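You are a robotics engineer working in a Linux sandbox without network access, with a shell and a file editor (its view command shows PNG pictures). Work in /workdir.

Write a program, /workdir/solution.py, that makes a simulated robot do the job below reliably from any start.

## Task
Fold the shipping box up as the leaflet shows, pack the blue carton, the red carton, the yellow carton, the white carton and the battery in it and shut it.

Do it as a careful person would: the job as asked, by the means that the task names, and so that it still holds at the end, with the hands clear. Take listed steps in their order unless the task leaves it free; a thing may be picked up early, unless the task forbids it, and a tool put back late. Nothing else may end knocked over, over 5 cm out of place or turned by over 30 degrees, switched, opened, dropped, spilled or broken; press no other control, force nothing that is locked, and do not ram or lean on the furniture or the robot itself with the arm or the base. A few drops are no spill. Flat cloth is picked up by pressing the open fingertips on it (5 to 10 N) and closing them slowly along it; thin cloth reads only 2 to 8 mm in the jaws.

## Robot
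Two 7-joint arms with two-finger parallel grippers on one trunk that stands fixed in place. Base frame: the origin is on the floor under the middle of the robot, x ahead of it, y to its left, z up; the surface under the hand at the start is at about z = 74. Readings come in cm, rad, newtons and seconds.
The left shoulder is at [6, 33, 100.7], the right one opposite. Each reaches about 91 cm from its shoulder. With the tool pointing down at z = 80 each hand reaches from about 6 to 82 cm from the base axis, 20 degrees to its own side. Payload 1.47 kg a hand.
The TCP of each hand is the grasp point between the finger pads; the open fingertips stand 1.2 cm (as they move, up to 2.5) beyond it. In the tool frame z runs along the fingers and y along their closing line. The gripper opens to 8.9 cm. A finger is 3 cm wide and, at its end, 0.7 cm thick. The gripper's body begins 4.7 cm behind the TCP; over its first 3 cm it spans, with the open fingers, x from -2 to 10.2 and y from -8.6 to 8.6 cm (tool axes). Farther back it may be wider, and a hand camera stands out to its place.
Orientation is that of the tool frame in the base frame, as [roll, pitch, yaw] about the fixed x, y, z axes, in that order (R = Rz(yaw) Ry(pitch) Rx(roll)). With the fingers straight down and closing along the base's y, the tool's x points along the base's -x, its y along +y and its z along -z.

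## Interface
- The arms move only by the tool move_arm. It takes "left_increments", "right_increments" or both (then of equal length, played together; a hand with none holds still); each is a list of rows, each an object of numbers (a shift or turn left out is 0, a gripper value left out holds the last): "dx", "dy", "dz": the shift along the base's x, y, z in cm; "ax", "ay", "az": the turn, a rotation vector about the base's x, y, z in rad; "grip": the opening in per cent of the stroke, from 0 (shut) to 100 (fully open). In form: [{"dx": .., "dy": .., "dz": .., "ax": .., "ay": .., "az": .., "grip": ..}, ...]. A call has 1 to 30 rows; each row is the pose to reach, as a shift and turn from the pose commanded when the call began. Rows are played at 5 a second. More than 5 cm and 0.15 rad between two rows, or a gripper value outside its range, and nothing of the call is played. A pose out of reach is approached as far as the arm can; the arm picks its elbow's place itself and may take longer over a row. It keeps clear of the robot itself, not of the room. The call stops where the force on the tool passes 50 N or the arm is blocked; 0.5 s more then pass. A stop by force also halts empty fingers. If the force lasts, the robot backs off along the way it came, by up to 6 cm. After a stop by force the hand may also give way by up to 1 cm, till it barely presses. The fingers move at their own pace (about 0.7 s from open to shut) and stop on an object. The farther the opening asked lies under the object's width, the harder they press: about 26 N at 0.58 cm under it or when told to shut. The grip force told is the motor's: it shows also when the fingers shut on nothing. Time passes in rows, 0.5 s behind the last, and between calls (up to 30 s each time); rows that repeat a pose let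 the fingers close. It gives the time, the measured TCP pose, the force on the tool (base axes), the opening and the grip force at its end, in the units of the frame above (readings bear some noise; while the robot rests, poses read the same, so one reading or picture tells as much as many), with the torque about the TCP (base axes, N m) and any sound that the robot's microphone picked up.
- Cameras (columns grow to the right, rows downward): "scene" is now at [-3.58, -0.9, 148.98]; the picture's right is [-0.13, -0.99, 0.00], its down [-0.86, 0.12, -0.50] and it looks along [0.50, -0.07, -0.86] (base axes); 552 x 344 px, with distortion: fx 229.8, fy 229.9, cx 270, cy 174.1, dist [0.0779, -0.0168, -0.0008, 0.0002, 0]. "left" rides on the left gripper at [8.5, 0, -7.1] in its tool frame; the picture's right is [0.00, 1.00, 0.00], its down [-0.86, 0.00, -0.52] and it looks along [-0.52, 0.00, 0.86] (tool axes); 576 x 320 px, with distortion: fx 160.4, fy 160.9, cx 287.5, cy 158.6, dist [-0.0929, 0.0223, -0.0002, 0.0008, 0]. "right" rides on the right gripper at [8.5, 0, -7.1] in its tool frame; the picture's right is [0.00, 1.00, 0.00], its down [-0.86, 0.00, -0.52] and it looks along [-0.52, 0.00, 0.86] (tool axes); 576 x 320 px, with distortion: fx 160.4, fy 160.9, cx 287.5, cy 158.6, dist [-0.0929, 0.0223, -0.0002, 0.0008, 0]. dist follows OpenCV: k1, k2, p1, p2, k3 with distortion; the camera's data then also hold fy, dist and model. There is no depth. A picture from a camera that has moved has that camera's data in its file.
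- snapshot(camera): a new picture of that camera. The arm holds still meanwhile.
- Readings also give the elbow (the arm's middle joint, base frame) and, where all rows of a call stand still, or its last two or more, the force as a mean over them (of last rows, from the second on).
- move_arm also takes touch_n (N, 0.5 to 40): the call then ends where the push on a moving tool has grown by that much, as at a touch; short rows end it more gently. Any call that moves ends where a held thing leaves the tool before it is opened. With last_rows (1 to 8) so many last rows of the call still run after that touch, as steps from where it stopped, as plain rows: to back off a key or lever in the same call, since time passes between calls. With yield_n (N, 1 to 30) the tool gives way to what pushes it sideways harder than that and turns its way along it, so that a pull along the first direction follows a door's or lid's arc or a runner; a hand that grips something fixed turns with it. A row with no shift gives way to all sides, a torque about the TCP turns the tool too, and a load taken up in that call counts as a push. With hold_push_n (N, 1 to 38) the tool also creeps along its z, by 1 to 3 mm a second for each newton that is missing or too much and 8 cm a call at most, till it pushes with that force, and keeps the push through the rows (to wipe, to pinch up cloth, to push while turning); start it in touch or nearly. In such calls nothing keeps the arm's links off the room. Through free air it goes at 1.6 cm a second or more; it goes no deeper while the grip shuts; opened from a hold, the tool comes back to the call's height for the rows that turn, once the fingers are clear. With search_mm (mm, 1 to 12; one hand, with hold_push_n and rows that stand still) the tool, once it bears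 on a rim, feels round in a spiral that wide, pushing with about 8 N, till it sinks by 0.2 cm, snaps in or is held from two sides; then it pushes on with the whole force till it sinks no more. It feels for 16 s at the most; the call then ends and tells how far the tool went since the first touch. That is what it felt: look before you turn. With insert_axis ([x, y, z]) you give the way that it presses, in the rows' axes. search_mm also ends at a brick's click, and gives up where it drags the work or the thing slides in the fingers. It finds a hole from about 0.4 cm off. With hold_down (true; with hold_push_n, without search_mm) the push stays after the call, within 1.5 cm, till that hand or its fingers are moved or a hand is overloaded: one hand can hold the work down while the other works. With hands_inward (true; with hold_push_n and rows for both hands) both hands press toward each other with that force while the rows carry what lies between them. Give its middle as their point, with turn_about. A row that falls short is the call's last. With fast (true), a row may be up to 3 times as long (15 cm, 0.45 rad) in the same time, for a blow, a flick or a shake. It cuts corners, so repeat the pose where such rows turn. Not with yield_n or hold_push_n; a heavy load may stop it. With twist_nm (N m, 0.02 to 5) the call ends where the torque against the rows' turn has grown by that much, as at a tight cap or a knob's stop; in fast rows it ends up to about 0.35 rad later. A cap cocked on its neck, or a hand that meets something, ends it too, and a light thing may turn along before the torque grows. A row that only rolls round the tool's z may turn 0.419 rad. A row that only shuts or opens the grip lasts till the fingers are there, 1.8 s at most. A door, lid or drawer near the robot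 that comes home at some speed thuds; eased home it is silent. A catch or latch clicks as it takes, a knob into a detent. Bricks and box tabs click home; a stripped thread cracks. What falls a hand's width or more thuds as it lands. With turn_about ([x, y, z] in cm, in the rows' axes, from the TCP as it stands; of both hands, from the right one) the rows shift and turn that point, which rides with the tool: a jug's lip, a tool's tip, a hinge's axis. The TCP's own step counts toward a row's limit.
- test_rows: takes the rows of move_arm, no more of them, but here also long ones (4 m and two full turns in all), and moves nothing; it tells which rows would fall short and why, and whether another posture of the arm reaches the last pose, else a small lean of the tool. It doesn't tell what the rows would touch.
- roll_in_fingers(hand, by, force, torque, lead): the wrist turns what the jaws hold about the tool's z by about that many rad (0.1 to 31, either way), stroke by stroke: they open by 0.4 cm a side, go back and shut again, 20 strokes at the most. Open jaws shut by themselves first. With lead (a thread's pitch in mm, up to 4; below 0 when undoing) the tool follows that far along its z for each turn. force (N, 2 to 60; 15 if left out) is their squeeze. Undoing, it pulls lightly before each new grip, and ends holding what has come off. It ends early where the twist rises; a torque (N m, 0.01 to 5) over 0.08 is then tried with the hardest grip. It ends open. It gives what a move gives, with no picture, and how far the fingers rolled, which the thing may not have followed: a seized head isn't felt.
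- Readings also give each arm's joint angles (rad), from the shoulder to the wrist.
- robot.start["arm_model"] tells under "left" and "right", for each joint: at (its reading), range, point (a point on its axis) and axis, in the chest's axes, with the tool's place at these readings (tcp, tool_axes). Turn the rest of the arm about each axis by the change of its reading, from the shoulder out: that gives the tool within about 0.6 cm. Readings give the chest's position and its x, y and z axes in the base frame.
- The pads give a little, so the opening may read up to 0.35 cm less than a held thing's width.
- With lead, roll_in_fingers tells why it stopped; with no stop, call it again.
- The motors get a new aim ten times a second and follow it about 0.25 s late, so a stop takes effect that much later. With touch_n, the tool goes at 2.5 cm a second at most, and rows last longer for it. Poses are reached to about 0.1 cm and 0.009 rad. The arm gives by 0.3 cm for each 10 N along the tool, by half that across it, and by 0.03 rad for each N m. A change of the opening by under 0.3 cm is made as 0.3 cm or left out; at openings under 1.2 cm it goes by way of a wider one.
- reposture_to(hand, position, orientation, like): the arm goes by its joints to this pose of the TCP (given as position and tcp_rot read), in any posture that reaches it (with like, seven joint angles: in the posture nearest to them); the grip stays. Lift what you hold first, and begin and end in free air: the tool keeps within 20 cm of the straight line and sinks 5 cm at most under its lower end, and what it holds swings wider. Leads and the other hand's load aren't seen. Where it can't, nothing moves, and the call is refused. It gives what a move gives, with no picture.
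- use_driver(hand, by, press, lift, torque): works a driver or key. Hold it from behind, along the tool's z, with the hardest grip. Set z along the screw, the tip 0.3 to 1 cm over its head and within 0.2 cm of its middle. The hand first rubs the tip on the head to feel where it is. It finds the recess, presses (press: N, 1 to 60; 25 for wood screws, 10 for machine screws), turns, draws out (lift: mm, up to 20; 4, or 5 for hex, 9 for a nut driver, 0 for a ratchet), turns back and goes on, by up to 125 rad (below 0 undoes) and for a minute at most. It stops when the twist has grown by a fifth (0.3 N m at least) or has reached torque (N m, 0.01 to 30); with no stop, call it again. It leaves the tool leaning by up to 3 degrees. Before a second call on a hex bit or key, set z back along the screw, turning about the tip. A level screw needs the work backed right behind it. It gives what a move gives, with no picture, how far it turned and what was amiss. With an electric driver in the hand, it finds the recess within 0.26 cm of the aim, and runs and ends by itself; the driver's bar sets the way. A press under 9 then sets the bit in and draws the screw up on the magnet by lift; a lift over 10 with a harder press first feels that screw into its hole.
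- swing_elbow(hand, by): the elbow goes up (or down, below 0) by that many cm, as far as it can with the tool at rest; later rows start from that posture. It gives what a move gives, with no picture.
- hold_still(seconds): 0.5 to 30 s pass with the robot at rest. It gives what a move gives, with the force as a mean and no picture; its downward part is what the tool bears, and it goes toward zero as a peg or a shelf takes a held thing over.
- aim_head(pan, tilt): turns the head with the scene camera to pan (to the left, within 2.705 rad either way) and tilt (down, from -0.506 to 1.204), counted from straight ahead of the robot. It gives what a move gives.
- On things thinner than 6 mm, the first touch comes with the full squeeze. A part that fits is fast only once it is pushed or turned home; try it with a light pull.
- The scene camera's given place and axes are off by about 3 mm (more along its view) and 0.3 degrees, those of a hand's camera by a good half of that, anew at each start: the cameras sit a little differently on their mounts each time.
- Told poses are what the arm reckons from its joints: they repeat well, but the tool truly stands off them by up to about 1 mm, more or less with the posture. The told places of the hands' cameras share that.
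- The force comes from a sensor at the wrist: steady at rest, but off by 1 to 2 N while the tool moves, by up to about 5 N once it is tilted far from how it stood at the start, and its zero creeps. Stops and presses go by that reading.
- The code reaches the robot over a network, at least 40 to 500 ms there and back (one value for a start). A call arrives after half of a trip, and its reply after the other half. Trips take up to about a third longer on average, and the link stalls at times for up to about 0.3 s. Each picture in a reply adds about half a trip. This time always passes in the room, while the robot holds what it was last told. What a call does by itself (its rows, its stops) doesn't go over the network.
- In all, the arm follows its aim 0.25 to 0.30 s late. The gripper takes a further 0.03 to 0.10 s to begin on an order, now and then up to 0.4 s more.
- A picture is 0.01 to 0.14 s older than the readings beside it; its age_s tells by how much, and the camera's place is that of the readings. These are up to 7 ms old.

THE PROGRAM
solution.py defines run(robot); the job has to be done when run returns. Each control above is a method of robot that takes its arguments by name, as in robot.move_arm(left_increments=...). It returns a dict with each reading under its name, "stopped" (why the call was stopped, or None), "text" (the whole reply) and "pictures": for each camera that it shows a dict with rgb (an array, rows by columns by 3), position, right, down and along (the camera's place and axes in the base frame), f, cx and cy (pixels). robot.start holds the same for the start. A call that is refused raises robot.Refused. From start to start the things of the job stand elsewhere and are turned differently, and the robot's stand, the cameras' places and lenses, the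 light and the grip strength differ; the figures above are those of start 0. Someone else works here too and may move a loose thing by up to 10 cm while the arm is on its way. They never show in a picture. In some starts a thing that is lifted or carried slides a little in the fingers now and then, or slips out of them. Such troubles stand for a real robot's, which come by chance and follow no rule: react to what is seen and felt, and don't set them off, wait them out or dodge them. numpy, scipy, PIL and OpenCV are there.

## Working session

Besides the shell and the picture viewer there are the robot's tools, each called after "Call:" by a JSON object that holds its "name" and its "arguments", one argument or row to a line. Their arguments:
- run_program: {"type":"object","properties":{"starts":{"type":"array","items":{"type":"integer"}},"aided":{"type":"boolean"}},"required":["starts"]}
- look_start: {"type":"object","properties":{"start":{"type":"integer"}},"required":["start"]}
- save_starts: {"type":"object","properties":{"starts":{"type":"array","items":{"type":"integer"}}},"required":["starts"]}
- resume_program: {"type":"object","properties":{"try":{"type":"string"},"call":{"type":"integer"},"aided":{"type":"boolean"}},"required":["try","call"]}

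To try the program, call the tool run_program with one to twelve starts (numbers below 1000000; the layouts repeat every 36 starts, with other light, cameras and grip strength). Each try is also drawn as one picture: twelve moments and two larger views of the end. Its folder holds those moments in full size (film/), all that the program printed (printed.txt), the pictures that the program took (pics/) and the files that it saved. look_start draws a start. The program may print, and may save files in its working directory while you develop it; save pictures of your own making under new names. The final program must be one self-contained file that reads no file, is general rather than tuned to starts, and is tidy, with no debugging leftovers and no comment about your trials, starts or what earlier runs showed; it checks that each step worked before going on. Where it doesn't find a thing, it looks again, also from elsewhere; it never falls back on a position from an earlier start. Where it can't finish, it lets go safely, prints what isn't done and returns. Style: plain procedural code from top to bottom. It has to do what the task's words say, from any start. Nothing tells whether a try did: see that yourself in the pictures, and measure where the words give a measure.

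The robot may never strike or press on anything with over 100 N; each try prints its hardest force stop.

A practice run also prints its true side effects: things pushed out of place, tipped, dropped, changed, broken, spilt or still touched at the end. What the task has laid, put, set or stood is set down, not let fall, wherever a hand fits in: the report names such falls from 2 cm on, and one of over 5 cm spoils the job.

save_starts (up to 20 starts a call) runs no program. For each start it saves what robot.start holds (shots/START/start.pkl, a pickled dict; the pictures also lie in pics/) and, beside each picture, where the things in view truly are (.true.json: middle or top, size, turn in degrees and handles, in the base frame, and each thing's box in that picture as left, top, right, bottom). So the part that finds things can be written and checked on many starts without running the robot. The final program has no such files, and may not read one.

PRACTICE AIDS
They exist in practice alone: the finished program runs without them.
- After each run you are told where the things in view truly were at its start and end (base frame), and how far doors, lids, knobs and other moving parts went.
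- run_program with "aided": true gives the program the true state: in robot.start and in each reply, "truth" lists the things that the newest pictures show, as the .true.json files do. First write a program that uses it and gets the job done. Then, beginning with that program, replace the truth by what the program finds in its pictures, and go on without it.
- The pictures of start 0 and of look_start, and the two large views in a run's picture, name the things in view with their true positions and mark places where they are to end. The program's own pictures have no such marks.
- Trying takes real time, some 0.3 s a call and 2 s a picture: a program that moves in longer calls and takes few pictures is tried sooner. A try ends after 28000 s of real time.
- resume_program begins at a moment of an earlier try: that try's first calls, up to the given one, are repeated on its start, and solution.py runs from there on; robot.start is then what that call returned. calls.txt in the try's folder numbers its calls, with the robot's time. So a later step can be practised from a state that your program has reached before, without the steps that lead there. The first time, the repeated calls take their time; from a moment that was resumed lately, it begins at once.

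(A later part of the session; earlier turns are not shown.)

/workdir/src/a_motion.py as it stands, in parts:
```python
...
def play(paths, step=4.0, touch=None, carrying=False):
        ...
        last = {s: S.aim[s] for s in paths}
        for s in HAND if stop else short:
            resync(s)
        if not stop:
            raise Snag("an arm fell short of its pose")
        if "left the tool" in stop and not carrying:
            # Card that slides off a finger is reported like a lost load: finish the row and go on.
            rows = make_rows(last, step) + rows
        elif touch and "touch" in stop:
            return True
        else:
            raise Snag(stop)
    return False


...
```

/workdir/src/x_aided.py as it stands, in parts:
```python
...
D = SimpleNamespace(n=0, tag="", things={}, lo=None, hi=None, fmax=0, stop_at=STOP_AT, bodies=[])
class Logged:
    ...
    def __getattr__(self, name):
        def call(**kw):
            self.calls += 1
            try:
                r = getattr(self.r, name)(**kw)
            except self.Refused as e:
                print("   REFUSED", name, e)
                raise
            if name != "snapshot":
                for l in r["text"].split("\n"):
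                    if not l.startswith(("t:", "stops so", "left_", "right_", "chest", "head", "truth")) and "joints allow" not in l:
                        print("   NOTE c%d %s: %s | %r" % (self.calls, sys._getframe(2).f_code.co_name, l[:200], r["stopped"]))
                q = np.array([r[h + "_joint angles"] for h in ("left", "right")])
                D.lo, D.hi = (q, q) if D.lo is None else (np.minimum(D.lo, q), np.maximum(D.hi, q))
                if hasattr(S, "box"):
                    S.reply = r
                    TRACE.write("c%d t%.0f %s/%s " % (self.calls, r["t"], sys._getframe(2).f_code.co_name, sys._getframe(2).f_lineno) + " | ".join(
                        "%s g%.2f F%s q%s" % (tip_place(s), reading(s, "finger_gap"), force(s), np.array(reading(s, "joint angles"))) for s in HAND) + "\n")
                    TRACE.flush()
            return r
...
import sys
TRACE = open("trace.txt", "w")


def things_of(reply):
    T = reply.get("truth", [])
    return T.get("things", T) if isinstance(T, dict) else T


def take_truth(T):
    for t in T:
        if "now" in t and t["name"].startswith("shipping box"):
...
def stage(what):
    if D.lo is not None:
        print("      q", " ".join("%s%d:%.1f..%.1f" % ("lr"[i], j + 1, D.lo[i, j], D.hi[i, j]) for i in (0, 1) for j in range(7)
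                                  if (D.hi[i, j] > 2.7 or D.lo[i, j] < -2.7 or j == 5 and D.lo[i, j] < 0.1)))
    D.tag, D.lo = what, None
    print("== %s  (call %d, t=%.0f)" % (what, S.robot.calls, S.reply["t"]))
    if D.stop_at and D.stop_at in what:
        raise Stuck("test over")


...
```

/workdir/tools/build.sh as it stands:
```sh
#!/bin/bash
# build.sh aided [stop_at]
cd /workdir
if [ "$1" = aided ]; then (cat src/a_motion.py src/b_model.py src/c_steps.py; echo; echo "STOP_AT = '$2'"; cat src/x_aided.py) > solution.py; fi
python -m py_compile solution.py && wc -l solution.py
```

Call:
{"name": "run_program", "arguments": {
  "starts": [0,2,7,16],
  "aided": true
}}

```text
start 0: the program ran to its end; ended at 54 s after 30 calls; force stops 0; side effects: none; picture: runs/043_start0/film.png
truly, at the start (base frame, cm): shipping box middle [49.6, -0.7, 74.1], turned -110.0 degrees; carton middle [34.0, -27.5, 75.0], turned 50.0 degrees; shipping box inside top [49.8, -0.8, 74.3], turned -110.0 degrees; carton middle [34.1, 25.7, 75.0], turned 94.0 degrees; carton middle [39.5, -17.0, 74.9], turned -122.0 degrees; carton middle [69.1, 29.6, 75.0], turned 41.0 degrees; battery middle [63.7, 18.6, 74.8], turned -58.0 degrees; shipping box left front ear middle [44.4, 13.5, 74.1], turned to -0.0 degrees (shut 90.0, open 0.0); shipping box left side middle [53.6, 10.2, 74.1], turned to 0.0 degrees (shut 90.0, open 0.0); polish bottle middle [39.2, 37.0, 78.4], turned -90.0 degrees; shipping box right side middle [45.7, -11.6, 74.1], turned to 0.0 degrees (shut 90.0, open 0.0); shipping box right front ear middle [36.5, -8.3, 74.1], turned to -0.0 degrees (shut 90.0, open 0.0); shipping box right back ear middle [54.6, -14.8, 74.1], turned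 to 0.0 degrees (shut 90.0, open 0.0); shipping box left back ear middle [62.5, 6.9, 74.1], turned to 0.0 degrees (shut 90.0, open 0.0); duster middle [54.8, 41.1, 76.0], its own corners [[48.4, 48.3, 76.8], [53.5, 40.3, 74.1], [51.8, 35.9, 75.9], [60.0, 49.0, 74.1]], 26% lying open; shipping box front wall middle [40.6, 2.6, 74.1], turned to -0.0 degrees (shut 90.0, open 0.0)
truly, at the end (base frame, cm): shipping box middle [49.4, -1.2, 74.2], turned -110.0 degrees; carton middle [34.0, -27.5, 75.0], turned 50.0 degrees; shipping box inside top [49.6, -1.3, 74.3], turned -110.0 degrees; carton middle [34.1, 25.7, 75.0], turned 94.0 degrees; carton middle [39.5, -17.0, 74.9], turned -122.0 degrees; carton middle [69.1, 29.6, 75.0], turned 41.0 degrees; battery middle [63.7, 18.6, 74.8], turned -58.0 degrees; shipping box right back ear middle [54.5, -15.3, 74.2], turned to 0.1 degrees (shut 90.0, open 0.0); shipping box left front ear middle [44.1, 12.9, 74.2], turned to -0.0 degrees (shut 90.0, open 0.0); shipping box right side middle [45.5, -12.1, 74.2], turned to 0.0 degrees (shut 90.0, open 0.0); shipping box left side middle [53.3, 9.7, 74.2], turned to 0.0 degrees (shut 90.0, open 0.0); shipping box right lid wing middle [63.7, -17.5, 74.2], turned to 0.0 degrees (shut 90.0, open 0.0); polish bottle middle [39.2, 37.0, 78.4], turned -90.0 degrees; shipping box left back ear middle [62.3, 6.4, 74.2], turned to 0.0 degrees (shut 90.0, open 0.0); shipping box right front ear middle [36.4, -8.8, 74.2], turned to -0.0 degrees (shut 90.0, open 0.0); shipping box back wall middle [58.4, -4.5, 74.2], turned to -0.0 degrees (shut 90.0, open 0.0)
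truly, parts that move: shipping box left front ear turns from 90 (shut) to 0 (open) degrees: -0 at the start, -0 to -0 on the way, -0 at the end; shipping box left side turns from 90 (shut) to 0 (open) degrees: 0 at the start, 0 to 0 on the way, 0 at the end; shipping box right side turns from 90 (shut) to 0 (open) degrees: 0 at the start, 0 to 0 on the way, 0 at the end; shipping box right front ear turns from 90 (shut) to 0 (open) degrees: -0 at the start, -0 to -0 on the way, -0 at the end; shipping box right back ear turns from 90 (shut) to 0 (open) degrees: 0 at the start, 0 to 0.1 on the way, 0.1 at the end; shipping box left back ear turns from 90 (shut) to 0 (open) degrees: 0 at the start, 0 to 0 on the way, 0 at the end; shipping box front wall turns from 90 (shut) to 0 (open) degrees: -0 at the start, -0 to -0 on the way, 0 at the end; shipping box wall top turns from 90 (shut) to 0 (open) degrees: -0 at the start, -0 to -0 on the way, -0 at the end
== survey  (call 0, t=0)
   box 49.6 -0.7 -20 
dict_keys(['blue carton', 'red carton', 'yellow carton', 'white carton', 'battery'])
      q 
== folding up the left side  (call 6, t=12)
   NOTE c8 hold_floor: stopped in row 2 (right hand): the force on the tool changed by as much as was asked; the commanded pose now lies on the row's line, as far along as the tool got | "stopped in row 2 (right hand): the force on the tool changed by as much as was asked; the commanded pose now lies on the row's line, as far along as the tool got"
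folding up the left side: stopped in row 2 (right hand): the force on the tool changed by as much as was asked; the commanded pose now lies on the row's line, as far along as the tool got
   box 49.6 -0.9 -20 
      q 
== folding up the left side  (call 14, t=26)
   NOTE c16 hold_floor: stopped in row 2 (right hand): the force on the tool changed by as much as was asked; the commanded pose now lies on the row's line, as far along as the tool got | "stopped in row 2 (right hand): the force on the tool changed by as much as was asked; the commanded pose now lies on the row's line, as far along as the tool got"
folding up the left side: stopped in row 2 (right hand): the force on the tool changed by as much as was asked; the commanded pose now lies on the row's line, as far along as the tool got
   box 49.5 -1.1 -20 
      q 
== folding up the left side  (call 22, t=39)
   NOTE c24 hold_floor: stopped in row 2 (right hand): the force on the tool changed by as much as was asked; the commanded pose now lies on the row's line, as far along as the tool got | "stopped in row 2 (right hand): the force on the tool changed by as much as was asked; the commanded pose now lies on the row's line, as far along as the tool got"
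folding up the left side: stopped in row 2 (right hand): the force on the tool changed by as much as was asked; the commanded pose now lies on the row's line, as far along as the tool got
   box 49.4 -1.2 -20 
Not finished: gave up at folding up the left side.

start 2: the program ran to its end; ended at 58 s after 30 calls; force stops 0; side effects: none; picture: runs/043_start2/film.png
truly, at the start (base frame, cm): shipping box middle [40.9, -1.1, 74.1], turned -62.0 degrees; carton middle [32.0, -26.2, 75.0], turned -22.0 degrees; shipping box inside top [41.0, -1.1, 74.3], turned -62.0 degrees; carton middle [44.6, 21.4, 75.0], turned 92.0 degrees; carton middle [69.6, -11.1, 74.9], turned -23.0 degrees; carton middle [59.2, 27.4, 75.0], turned 130.0 degrees; battery middle [31.7, 31.3, 74.8], turned 120.0 degrees; polish bottle middle [39.2, 37.0, 78.4], turned -90.0 degrees; oil bottle middle [39.2, 43.5, 77.8], turned -90.0 degrees; duster middle [54.8, 41.1, 76.0], its own corners [[48.4, 48.3, 76.8], [53.5, 40.3, 74.1], [51.9, 35.9, 75.9], [60.0, 49.0, 74.1]], 26% lying open; lube bottle middle [39.2, 49.5, 77.0], turned -90.0 degrees; pick tin middle [32.2, 40.5, 75.4], turned -90.0 degrees; shipping box left lid wing middle [52.6, 17.0, 74.1], turned to 0.0 degrees (shut 90.0, open 0.0); shipping box right side middle [46.3, -11.4, 74.1], turned to 0.0 degrees (shut 90.0, open 0.0); shipping box right back ear middle [54.7, -6.9, 74.1], turned to 0.0 degrees (shut 90.0, open 0.0); fret eraser middle [32.2, 48.5, 75.5], turned 0.0 degrees
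truly, at the end (base frame, cm): shipping box middle [40.6, -0.7, 74.2], turned -62.0 degrees; carton middle [32.0, -26.2, 75.0], turned -22.0 degrees; shipping box inside top [40.7, -0.6, 74.3], turned -62.0 degrees; carton middle [44.6, 21.4, 75.0], turned 92.0 degrees; carton middle [69.6, -11.1, 74.9], turned -23.0 degrees; carton middle [59.2, 27.4, 75.0], turned 130.0 degrees; battery middle [31.7, 31.3, 74.8], turned 120.0 degrees; shipping box left back ear middle [43.6, 13.9, 74.2], turned to 0.0 degrees (shut 90.0, open 0.0); shipping box right front ear middle [37.3, -15.5, 74.2], turned to -0.0 degrees (shut 90.0, open 0.0); shipping box left lid wing middle [52.4, 17.4, 74.2], turned to 0.0 degrees (shut 90.0, open 0.0); shipping box right side middle [45.9, -11.0, 74.2], turned to 0.0 degrees (shut 90.0, open 0.0); shipping box left side middle [35.2, 9.5, 74.2], turned to 0.0 degrees (shut 90.0, open 0.0); polish bottle middle [39.2, 37.0, 78.4], turned -90.0 degrees; shipping box back wall middle [49.0, 3.7, 74.2], turned to -0.0 degrees (shut 90.0, open 0.0); shipping box front wall middle [32.1, -5.2, 74.2], turned to 0.2 degrees (shut 90.0, open 0.0); shipping box wall top middle [29.7, -6.5, 74.2], turned to -0.0 degrees (shut 90.0, open 0.0)
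truly, parts that move: shipping box left lid wing turns from 90 (shut) to 0 (open) degrees: 0 at the start, 0 to 0 on the way, 0 at the end; shipping box right side turns from 90 (shut) to 0 (open) degrees: 0 at the start, 0 to 0 on the way, 0 at the end; shipping box right back ear turns from 90 (shut) to 0 (open) degrees: 0 at the start, 0 to 0 on the way, 0 at the end; shipping box left back ear turns from 90 (shut) to 0 (open) degrees: 0 at the start, 0 to 0 on the way, 0 at the end; shipping box left side turns from 90 (shut) to 0 (open) degrees: 0 at the start, 0 to 0 on the way, 0 at the end; shipping box back wall turns from 90 (shut) to 0 (open) degrees: -0 at the start, -0 to -0 on the way, -0 at the end; shipping box lid turns from 90 (shut) to 0 (open) degrees: -0 at the start, -0 to -0 on the way, -0 at the end; shipping box left front ear turns from 90 (shut) to 0 (open) degrees: -0 at the start, -0 to -0 on the way, -0 at the end
== survey  (call 0, t=0)
   box 40.9 -1.1 28 
dict_keys(['blue carton', 'red carton', 'yellow carton', 'white carton', 'battery'])
      q l4:2.2..2.7 l7:0.7..2.8 r4:1.8..2.7
== folding up the right side  (call 6, t=11)
   NOTE c8 hold_floor: stopped in row 2 (left hand): the force on the tool changed by as much as was asked; the commanded pose now lies on the row's line, as far along as the tool got | "stopped in row 2 (left hand): the force on the tool changed by as much as was asked; the commanded pose now lies on the row's line, as far along as the tool got"
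folding up the right side: stopped in row 2 (left hand): the force on the tool changed by as much as was asked; the commanded pose now lies on the row's line, as far along as the tool got
   box 40.8 -1.0 28 
      q l4:2.4..2.7 r4:2.6..2.7
== folding up the right side  (call 14, t=26)
   NOTE c16 hold_floor: stopped in row 2 (left hand): the force on the tool changed by as much as was asked; the commanded pose now lies on the row's line, as far along as the tool got | "stopped in row 2 (left hand): the force on the tool changed by as much as was asked; the commanded pose now lies on the row's line, as far along as the tool got"
folding up the right side: stopped in row 2 (left hand): the force on the tool changed by as much as was asked; the commanded pose now lies on the row's line, as far along as the tool got
   box 40.7 -0.8 28 
      q l4:2.4..2.7 r4:2.6..2.7
== folding up the right side  (call 22, t=41)
   NOTE c24 hold_floor: stopped in row 2 (left hand): the force on the tool changed by as much as was asked; the commanded pose now lies on the row's line, as far along as the tool got | "stopped in row 2 (left hand): the force on the tool changed by as much as was asked; the commanded pose now lies on the row's line, as far along as the tool got"
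folding up the right side: stopped in row 2 (left hand): the force on the tool changed by as much as was asked; the commanded pose now lies on the row's line, as far along as the tool got
   box 40.6 -0.7 28 
Not finished: gave up at folding up the right side.

start 7: the program ran to its end; ended at 55 s after 30 calls; force stops 0; side effects: none; picture: runs/043_start7/film.png
truly, at the start (base frame, cm): shipping box middle [49.6, 9.2, 74.1], turned -61.0 degrees; carton middle [41.6, -10.6, 75.0], turned 95.0 degrees; shipping box inside top [49.8, 9.3, 74.3], turned -61.0 degrees; carton middle [53.6, 40.9, 75.0], turned 24.0 degrees; carton middle [55.4, -10.4, 74.9], turned -123.0 degrees; carton middle [50.1, 32.5, 75.0], turned 30.0 degrees; battery middle [39.6, 32.9, 74.8], turned -67.0 degrees; shipping box right front ear middle [46.6, -5.6, 74.1], turned to -0.0 degrees (shut 90.0, open 0.0); shipping box right side middle [55.2, -0.9, 74.1], turned to 0.0 degrees (shut 90.0, open 0.0); shipping box front wall middle [41.2, 4.6, 74.1], turned to -0.0 degrees (shut 90.0, open 0.0); shipping box wall top middle [38.8, 3.3, 74.1], turned to -0.0 degrees (shut 90.0, open 0.0); shipping box inner wall middle [36.5, 2.0, 74.1], turned to 0.0 degrees (shut 90.0, open 0.0); polish bottle middle [44.2, 47.0, 78.4], turned -90.0 degrees; shipping box right back ear middle [63.5, 3.7, 74.1], turned to 0.0 degrees (shut 90.0, open 0.0); shipping box back wall middle [58.0, 13.8, 74.1], turned to -0.0 degrees (shut 90.0, open 0.0); shipping box left front ear middle [35.5, 14.7, 74.1], turned to -0.0 degrees (shut 90.0, open 0.0)
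truly, at the end (base frame, cm): shipping box middle [49.5, 9.7, 74.2], turned -62.0 degrees; carton middle [41.6, -10.6, 75.0], turned 95.0 degrees; shipping box inside top [49.6, 9.8, 74.3], turned -62.0 degrees; carton middle [53.6, 40.9, 75.0], turned 24.0 degrees; carton middle [55.4, -10.4, 74.9], turned -123.0 degrees; carton middle [50.1, 32.5, 75.0], turned 30.0 degrees; battery middle [39.6, 32.9, 74.8], turned -67.0 degrees; shipping box left back ear middle [52.3, 24.4, 74.2], turned to 0.1 degrees (shut 90.0, open 0.0); shipping box right front ear middle [46.4, -5.1, 74.2], turned to 0.0 degrees (shut 90.0, open 0.0); shipping box left lid wing middle [61.1, 28.0, 74.2], turned to 0.0 degrees (shut 90.0, open 0.0); shipping box left side middle [44.0, 19.9, 74.2], turned to 0.1 degrees (shut 90.0, open 0.0); shipping box right side middle [55.0, -0.4, 74.2], turned to 0.0 degrees (shut 90.0, open 0.0); polish bottle middle [44.2, 47.0, 78.4], turned -90.0 degrees; shipping box back wall middle [57.9, 14.3, 74.2], turned to -0.0 degrees (shut 90.0, open 0.0); shipping box front wall middle [41.0, 5.2, 74.2], turned to 0.1 degrees (shut 90.0, open 0.0); shipping box wall top middle [38.6, 3.8, 74.2], turned to -0.0 degrees (shut 90.0, open 0.0)
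truly, parts that move: shipping box right front ear turns from 90 (shut) to 0 (open) degrees: -0 at the start, -0 to -0 on the way, 0 at the end; shipping box right side turns from 90 (shut) to 0 (open) degrees: 0 at the start, 0 to 0 on the way, 0 at the end; shipping box front wall turns from 90 (shut) to 0 (open) degrees: -0 at the start, -0 to 0.1 on the way, 0.1 at the end; shipping box wall top turns from 90 (shut) to 0 (open) degrees: -0 at the start, -0 to -0 on the way, -0 at the end; shipping box inner wall turns from 90 (shut) to 0 (open) degrees: 0 at the start, 0 to 0 on the way, -0 at the end; shipping box right back ear turns from 90 (shut) to 0 (open) degrees: 0 at the start, 0 to 0 on the way, 0 at the end; shipping box back wall turns from 90 (shut) to 0 (open) degrees: -0 at the start, -0 to -0 on the way, -0 at the end; shipping box left front ear turns from 90 (shut) to 0 (open) degrees: -0 at the start, -0 to -0 on the way, 0 at the end
== survey  (call 0, t=0)
   box 49.6 9.2 29 
dict_keys(['blue carton', 'red carton', 'yellow carton', 'white carton', 'battery'])
      q 
== folding up the right side  (call 6, t=12)
   NOTE c8 hold_floor: stopped in row 2 (left hand): the force on the tool changed by as much as was asked; the commanded pose now lies on the row's line, as far along as the tool got | "stopped in row 2 (left hand): the force on the tool changed by as much as was asked; the commanded pose now lies on the row's line, as far along as the tool got"
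folding up the right side: stopped in row 2 (left hand): the force on the tool changed by as much as was asked; the commanded pose now lies on the row's line, as far along as the tool got
   box 49.6 9.4 29 
      q 
== folding up the right side  (call 14, t=25)
   NOTE c16 hold_floor: stopped in row 2 (left hand): the force on the tool changed by as much as was asked; the commanded pose now lies on the row's line, as far along as the tool got | "stopped in row 2 (left hand): the force on the tool changed by as much as was asked; the commanded pose now lies on the row's line, as far along as the tool got"
folding up the right side: stopped in row 2 (left hand): the force on the tool changed by as much as was asked; the commanded pose now lies on the row's line, as far along as the tool got
   box 49.5 9.5 29 
      q 
== folding up the right side  (call 22, t=39)
   NOTE c24 hold_floor: stopped in row 2 (left hand): the force on the tool changed by as much as was asked; the commanded pose now lies on the row's line, as far along as the tool got | "stopped in row 2 (left hand): the force on the tool changed by as much as was asked; the commanded pose now lies on the row's line, as far along as the tool got"
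folding up the right side: stopped in row 2 (left hand): the force on the tool changed by as much as was asked; the commanded pose now lies on the row's line, as far along as the tool got
   box 49.5 9.7 28 
Not finished: gave up at folding up the right side.

start 16: the program ran to its end; ended at 47 s after 30 calls; force stops 0; side effects: none; picture: runs/043_start16/film.png
truly, at the start (base frame, cm): shipping box middle [61.1, -19.6, 74.1], turned -98.0 degrees; carton middle [47.2, -36.5, 75.0], turned -163.0 degrees; shipping box inside top [61.3, -19.6, 74.3], turned -98.0 degrees; carton middle [58.4, 5.7, 75.0], turned -1.0 degrees; carton middle [64.0, -38.1, 74.9], turned -13.0 degrees; carton middle [62.8, 16.4, 75.0], turned -34.0 degrees; battery middle [72.4, 9.0, 74.8], turned -35.0 degrees; shipping box inner wall middle [46.2, -17.5, 74.1], turned to 0.0 degrees (shut 90.0, open 0.0); shipping box right front ear middle [49.8, -29.7, 74.1], turned to -0.0 degrees (shut 90.0, open 0.0); shipping box wall top middle [48.9, -17.9, 74.1], turned to -0.0 degrees (shut 90.0, open 0.0); shipping box front wall middle [51.6, -18.3, 74.1], turned to -0.0 degrees (shut 90.0, open 0.0); shipping box left front ear middle [53.1, -6.8, 74.1], turned to -0.0 degrees (shut 90.0, open 0.0); polish bottle middle [49.2, 27.0, 78.4], turned -90.0 degrees; shipping box right side middle [59.5, -31.1, 74.1], turned to 0.0 degrees (shut 90.0, open 0.0); pick tin middle [42.2, 30.5, 75.4], turned -90.0 degrees; shipping box left side middle [62.7, -8.1, 74.1], turned to 0.0 degrees (shut 90.0, open 0.0)
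truly, at the end (base frame, cm): shipping box middle [61.0, -20.0, 74.2], turned -98.0 degrees; carton middle [47.2, -36.5, 75.0], turned -163.0 degrees; shipping box inside top [61.2, -20.0, 74.3], turned -98.0 degrees; carton middle [58.4, 5.7, 75.0], turned -1.0 degrees; carton middle [64.0, -38.1, 74.9], turned -13.0 degrees; carton middle [62.8, 16.4, 75.0], turned -34.0 degrees; battery middle [72.4, 9.0, 74.8], turned -35.0 degrees; shipping box right side middle [59.5, -31.5, 74.2], turned to 0.0 degrees (shut 90.0, open 0.0); shipping box left side middle [62.6, -8.5, 74.2], turned to 0.0 degrees (shut 90.0, open 0.0); shipping box right back ear middle [68.9, -32.7, 74.2], turned to 0.0 degrees (shut 90.0, open 0.0); shipping box left front ear middle [53.0, -7.2, 74.2], turned to 0.0 degrees (shut 90.0, open 0.0); shipping box right front ear middle [49.8, -30.1, 74.2], turned to 0.0 degrees (shut 90.0, open 0.0); shipping box left back ear middle [72.0, -9.8, 74.2], turned to 0.0 degrees (shut 90.0, open 0.0); shipping box right lid wing middle [78.4, -33.0, 74.2], turned to 0.0 degrees (shut 90.0, open 0.0); shipping box back wall middle [70.5, -21.3, 74.2], turned to 0.0 degrees (shut 90.0, open 0.0); shipping box front wall middle [51.6, -18.7, 74.2], turned to 0.0 degrees (shut 90.0, open 0.0)
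truly, parts that move: shipping box inner wall turns from 90 (shut) to 0 (open) degrees: 0 at the start, 0 to 0 on the way, -0 at the end; shipping box right front ear turns from 90 (shut) to 0 (open) degrees: -0 at the start, -0 to -0 on the way, 0 at the end; shipping box wall top turns from 90 (shut) to 0 (open) degrees: -0 at the start, -0 to -0 on the way, -0 at the end; shipping box front wall turns from 90 (shut) to 0 (open) degrees: -0 at the start, -0 to -0 on the way, 0 at the end; shipping box left front ear turns from 90 (shut) to 0 (open) degrees: -0 at the start, -0 to -0 on the way, 0 at the end; shipping box right side turns from 90 (shut) to 0 (open) degrees: 0 at the start, 0 to 0 on the way, 0 at the end; shipping box left side turns from 90 (shut) to 0 (open) degrees: 0 at the start, 0 to 0 on the way, 0 at the end; shipping box left back ear turns from 90 (shut) to 0 (open) degrees: 0 at the start, 0 to 0 on the way, 0 at the end
== survey  (call 0, t=0)
   box 61.1 -19.6 -8 
dict_keys(['blue carton', 'red carton', 'yellow carton', 'white carton', 'battery'])
      q 
== folding up the left side  (call 6, t=10)
   NOTE c8 hold_floor: stopped in row 2 (right hand): the force on the tool changed by as much as was asked; the commanded pose now lies on the row's line, as far along as the tool got | "stopped in row 2 (right hand): the force on the tool changed by as much as was asked; the commanded pose now lies on the row's line, as far along as the tool got"
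folding up the left side: stopped in row 2 (right hand): the force on the tool changed by as much as was asked; the commanded pose now lies on the row's line, as far along as the tool got
   box 61.1 -19.7 -8 
      q 
== folding up the left side  (call 14, t=22)
   NOTE c16 hold_floor: stopped in row 2 (right hand): the force on the tool changed by as much as was asked; the commanded pose now lies on the row's line, as far along as the tool got | "stopped in row 2 (right hand): the force on the tool changed by as much as was asked; the commanded pose now lies on the row's line, as far along as the tool got"
folding up the left side: stopped in row 2 (right hand): the force on the tool changed by as much as was asked; the commanded pose now lies on the row's line, as far along as the tool got
   box 61.0 -19.7 -8 
      q 
== folding up the left side  (call 22, t=35)
   NOTE c24 hold_floor: stopped in row 2 (right hand): the force on the tool changed by as much as was asked; the commanded pose now lies on the row's line, as far along as the tool got | "stopped in row 2 (right hand): the force on the tool changed by as much as was asked; the commanded pose now lies on the row's line, as far along as the tool got"
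folding up the left side: stopped in row 2 (right hand): the force on the tool changed by as much as was asked; the commanded pose now lies on the row's line, as far along as the tool got
   box 61.0 -20.0 -8 
Not finished: gave up at folding up the left side.
```

```bash
cd /workdir; ls -la --time-style=full-iso runs/043_start*/trace.txt runs/043_start*/look001.pkl; head -8 runs/043_start0/trace.txt; grep -h "left the tool" runs/*/printed.txt | head -2; du -sh runs/043_start0; df -h /workdir | tail -1
```

```text
-rw-r--r-- 1 agent agent 1681432 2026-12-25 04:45:05.004952166 +0000 runs/043_start0/look001.pkl
-rw-r--r-- 1 agent agent    3244 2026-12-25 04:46:04.903169445 +0000 runs/043_start0/trace.txt
-rw-r--r-- 1 agent agent 1681143 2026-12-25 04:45:05.142380057 +0000 runs/043_start16/look001.pkl
-rw-r--r-- 1 agent agent    3241 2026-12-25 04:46:02.022626377 +0000 runs/043_start16/trace.txt
-rw-r--r-- 1 agent agent 1681177 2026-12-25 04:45:04.706136765 +0000 runs/043_start2/look001.pkl
-rw-r--r-- 1 agent agent    3250 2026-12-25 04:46:04.772650133 +0000 runs/043_start2/trace.txt
-rw-r--r-- 1 agent agent 1681237 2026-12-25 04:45:04.814947997 +0000 runs/043_start7/look001.pkl
-rw-r--r-- 1 agent agent    3223 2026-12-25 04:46:03.968413921 +0000 runs/043_start7/trace.txt
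c1 t3 survey/1136 [-7.6 19.9 22.6] g0.00 F[-0.2 -0.2 -0.1] q[ 1.7 -0.4 -1.3  2.  -0.4  1.2 -2.5] | [ -0.7 -14.2  26.9] g0.00 F[0.3 0.  0.2] q[ 1.5 -0.3 -0.9  2.  -0.2  1.3 -2.5]
c2 t7 survey/1138 [-6.2 20.1 16.9] g0.00 F[-0.1 -0.3 -0.1] q[ 0.7 -0.2 -0.4  2.5 -0.4  0.6  0.6] | [ -0.7 -14.2  26.9] g0.00 F[0.1 0.1 0. ] q[ 1.5 -0.3 -0.9  2.  -0.2  1.3 -2.5]
c3 t12 survey/1138 [-6.2 20.1 17. ] g0.00 F[-0.3 -0.1 -0.2] q[ 0.7 -0.2 -0.4  2.5 -0.4  0.6  0.6] | [  8.2 -19.4  17. ] g0.00 F[0.2 0.2 0.1] q[ 0.7 -0.2 -0.4  2.5 -0.4  0.6  0.6]
c7 t14 hold_floor/398 [-6.2 20.1 17. ] g0.00 F[ 0.  -0.1 -0.4] q[ 0.7 -0.2 -0.4  2.5 -0.4  0.6  0.6] | [ 1.5 -1.8  7. ] g0.00 F[0.4 0.3 0.6] q[ 0.8  0.3 -0.3  2.2  0.9  0.4  0.2]
c8 t18 hold_floor/399 [-6.2 20.1 17. ] g0.00 F[ 0.3 -0.1 -0.2] q[ 0.7 -0.2 -0.4  2.5 -0.4  0.6  0.6] | [ 1.5 -1.8  0.5] g0.00 F[0.4 0.  1.8] q[ 0.7  0.4 -0.2  2.2  1.1  0.3 -0.1]
c9 t20 back_off/971 [-8.8 19.1 24.4] g1.48 F[-0.2 -0.1 -0.3] q[ 0.7 -0.4 -0.3  2.4 -0.4  0.8  0.6] | [ 1.5 -1.8  0.5] g0.00 F[ 0.5 -0.   1.8] q[ 0.7  0.4 -0.2  2.2  1.1  0.3 -0.1]
c10 t23 back_off/971 [-8.8 19.2 24.4] g1.48 F[ 0.2 -0.2 -0.4] q[ 0.7 -0.4 -0.3  2.4 -0.4  0.8  0.6] | [ 1.4 -5.2  7.6] g1.48 F[ 0.   0.2 -0.5] q[ 0.8  0.2 -0.3  2.3  0.8  0.4  0.1]
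c11 t26 park/251 [-6.2 20.1 17. ] g0.00 F[-0.3 -0.  -0.3] q[ 0.7 -0.2 -0.4  2.5 -0.3  0.6  0.6] | [  8.1 -19.4  16.9] g0.00 F[ 0.   0.2 -0.1] q[ 0.6 -0.2 -0.3  2.5 -0.3  0.6  0.5]
   NOTE stopped in row 3 (right hand): the held thing left the tool; the commanded pose is now the measured one
   NOTE stopped in row 4 (right hand): the held thing left the tool; the commanded pose is now the measured one
17M	runs/043_start0
/dev/vda        252G  1.8G   80G   3% /
```

```bash
cd /workdir; python - <<'E'
p='src/a_motion.py'; s=open(p).read()
s=s.replace('elif touch and "touch" in stop:','elif touch and "as was asked" in stop:')
open(p,'w').write(s)
p='src/x_aided.py'; s=open(p).read()
s=s.replace('''TRACE = open("trace.txt", "w")
''','''TRACE = open("trace.txt", "w")
LOG, _print = open("log.txt", "w"), print


def print(*a):
    _print(*a, file=LOG, flush=True)
    _print("#", *a, file=TRACE, flush=True)
    if str(a[0]).startswith(("Not", "Done")):
        _print(*a)
''')
s=s.replace('''and "joints allow" not in l:
                        print("   NOTE c%d %s: %s | %r" % (self.calls, sys._getframe(2).f_code.co_name, l[:200], r["stopped"]))''','''and "joints allow" not in l and "as was asked" not in l:
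                        print("   NOTE c%d %s: %s" % (self.calls, sys._getframe(2).f_code.co_name, l.split("; the commanded")[0][:200]))''')
s=s.replace('''    if D.lo is not None:
        print("      q",''','''    if D.lo is not None and (np.abs([D.lo, D.hi]).max() > 2.7 or D.lo[:, 5].min() < 0.1):
        print("      q",''')
open(p,'w').write(s)
E
tools/build.sh aided "back ear"
```

```text
1171 solution.py
```

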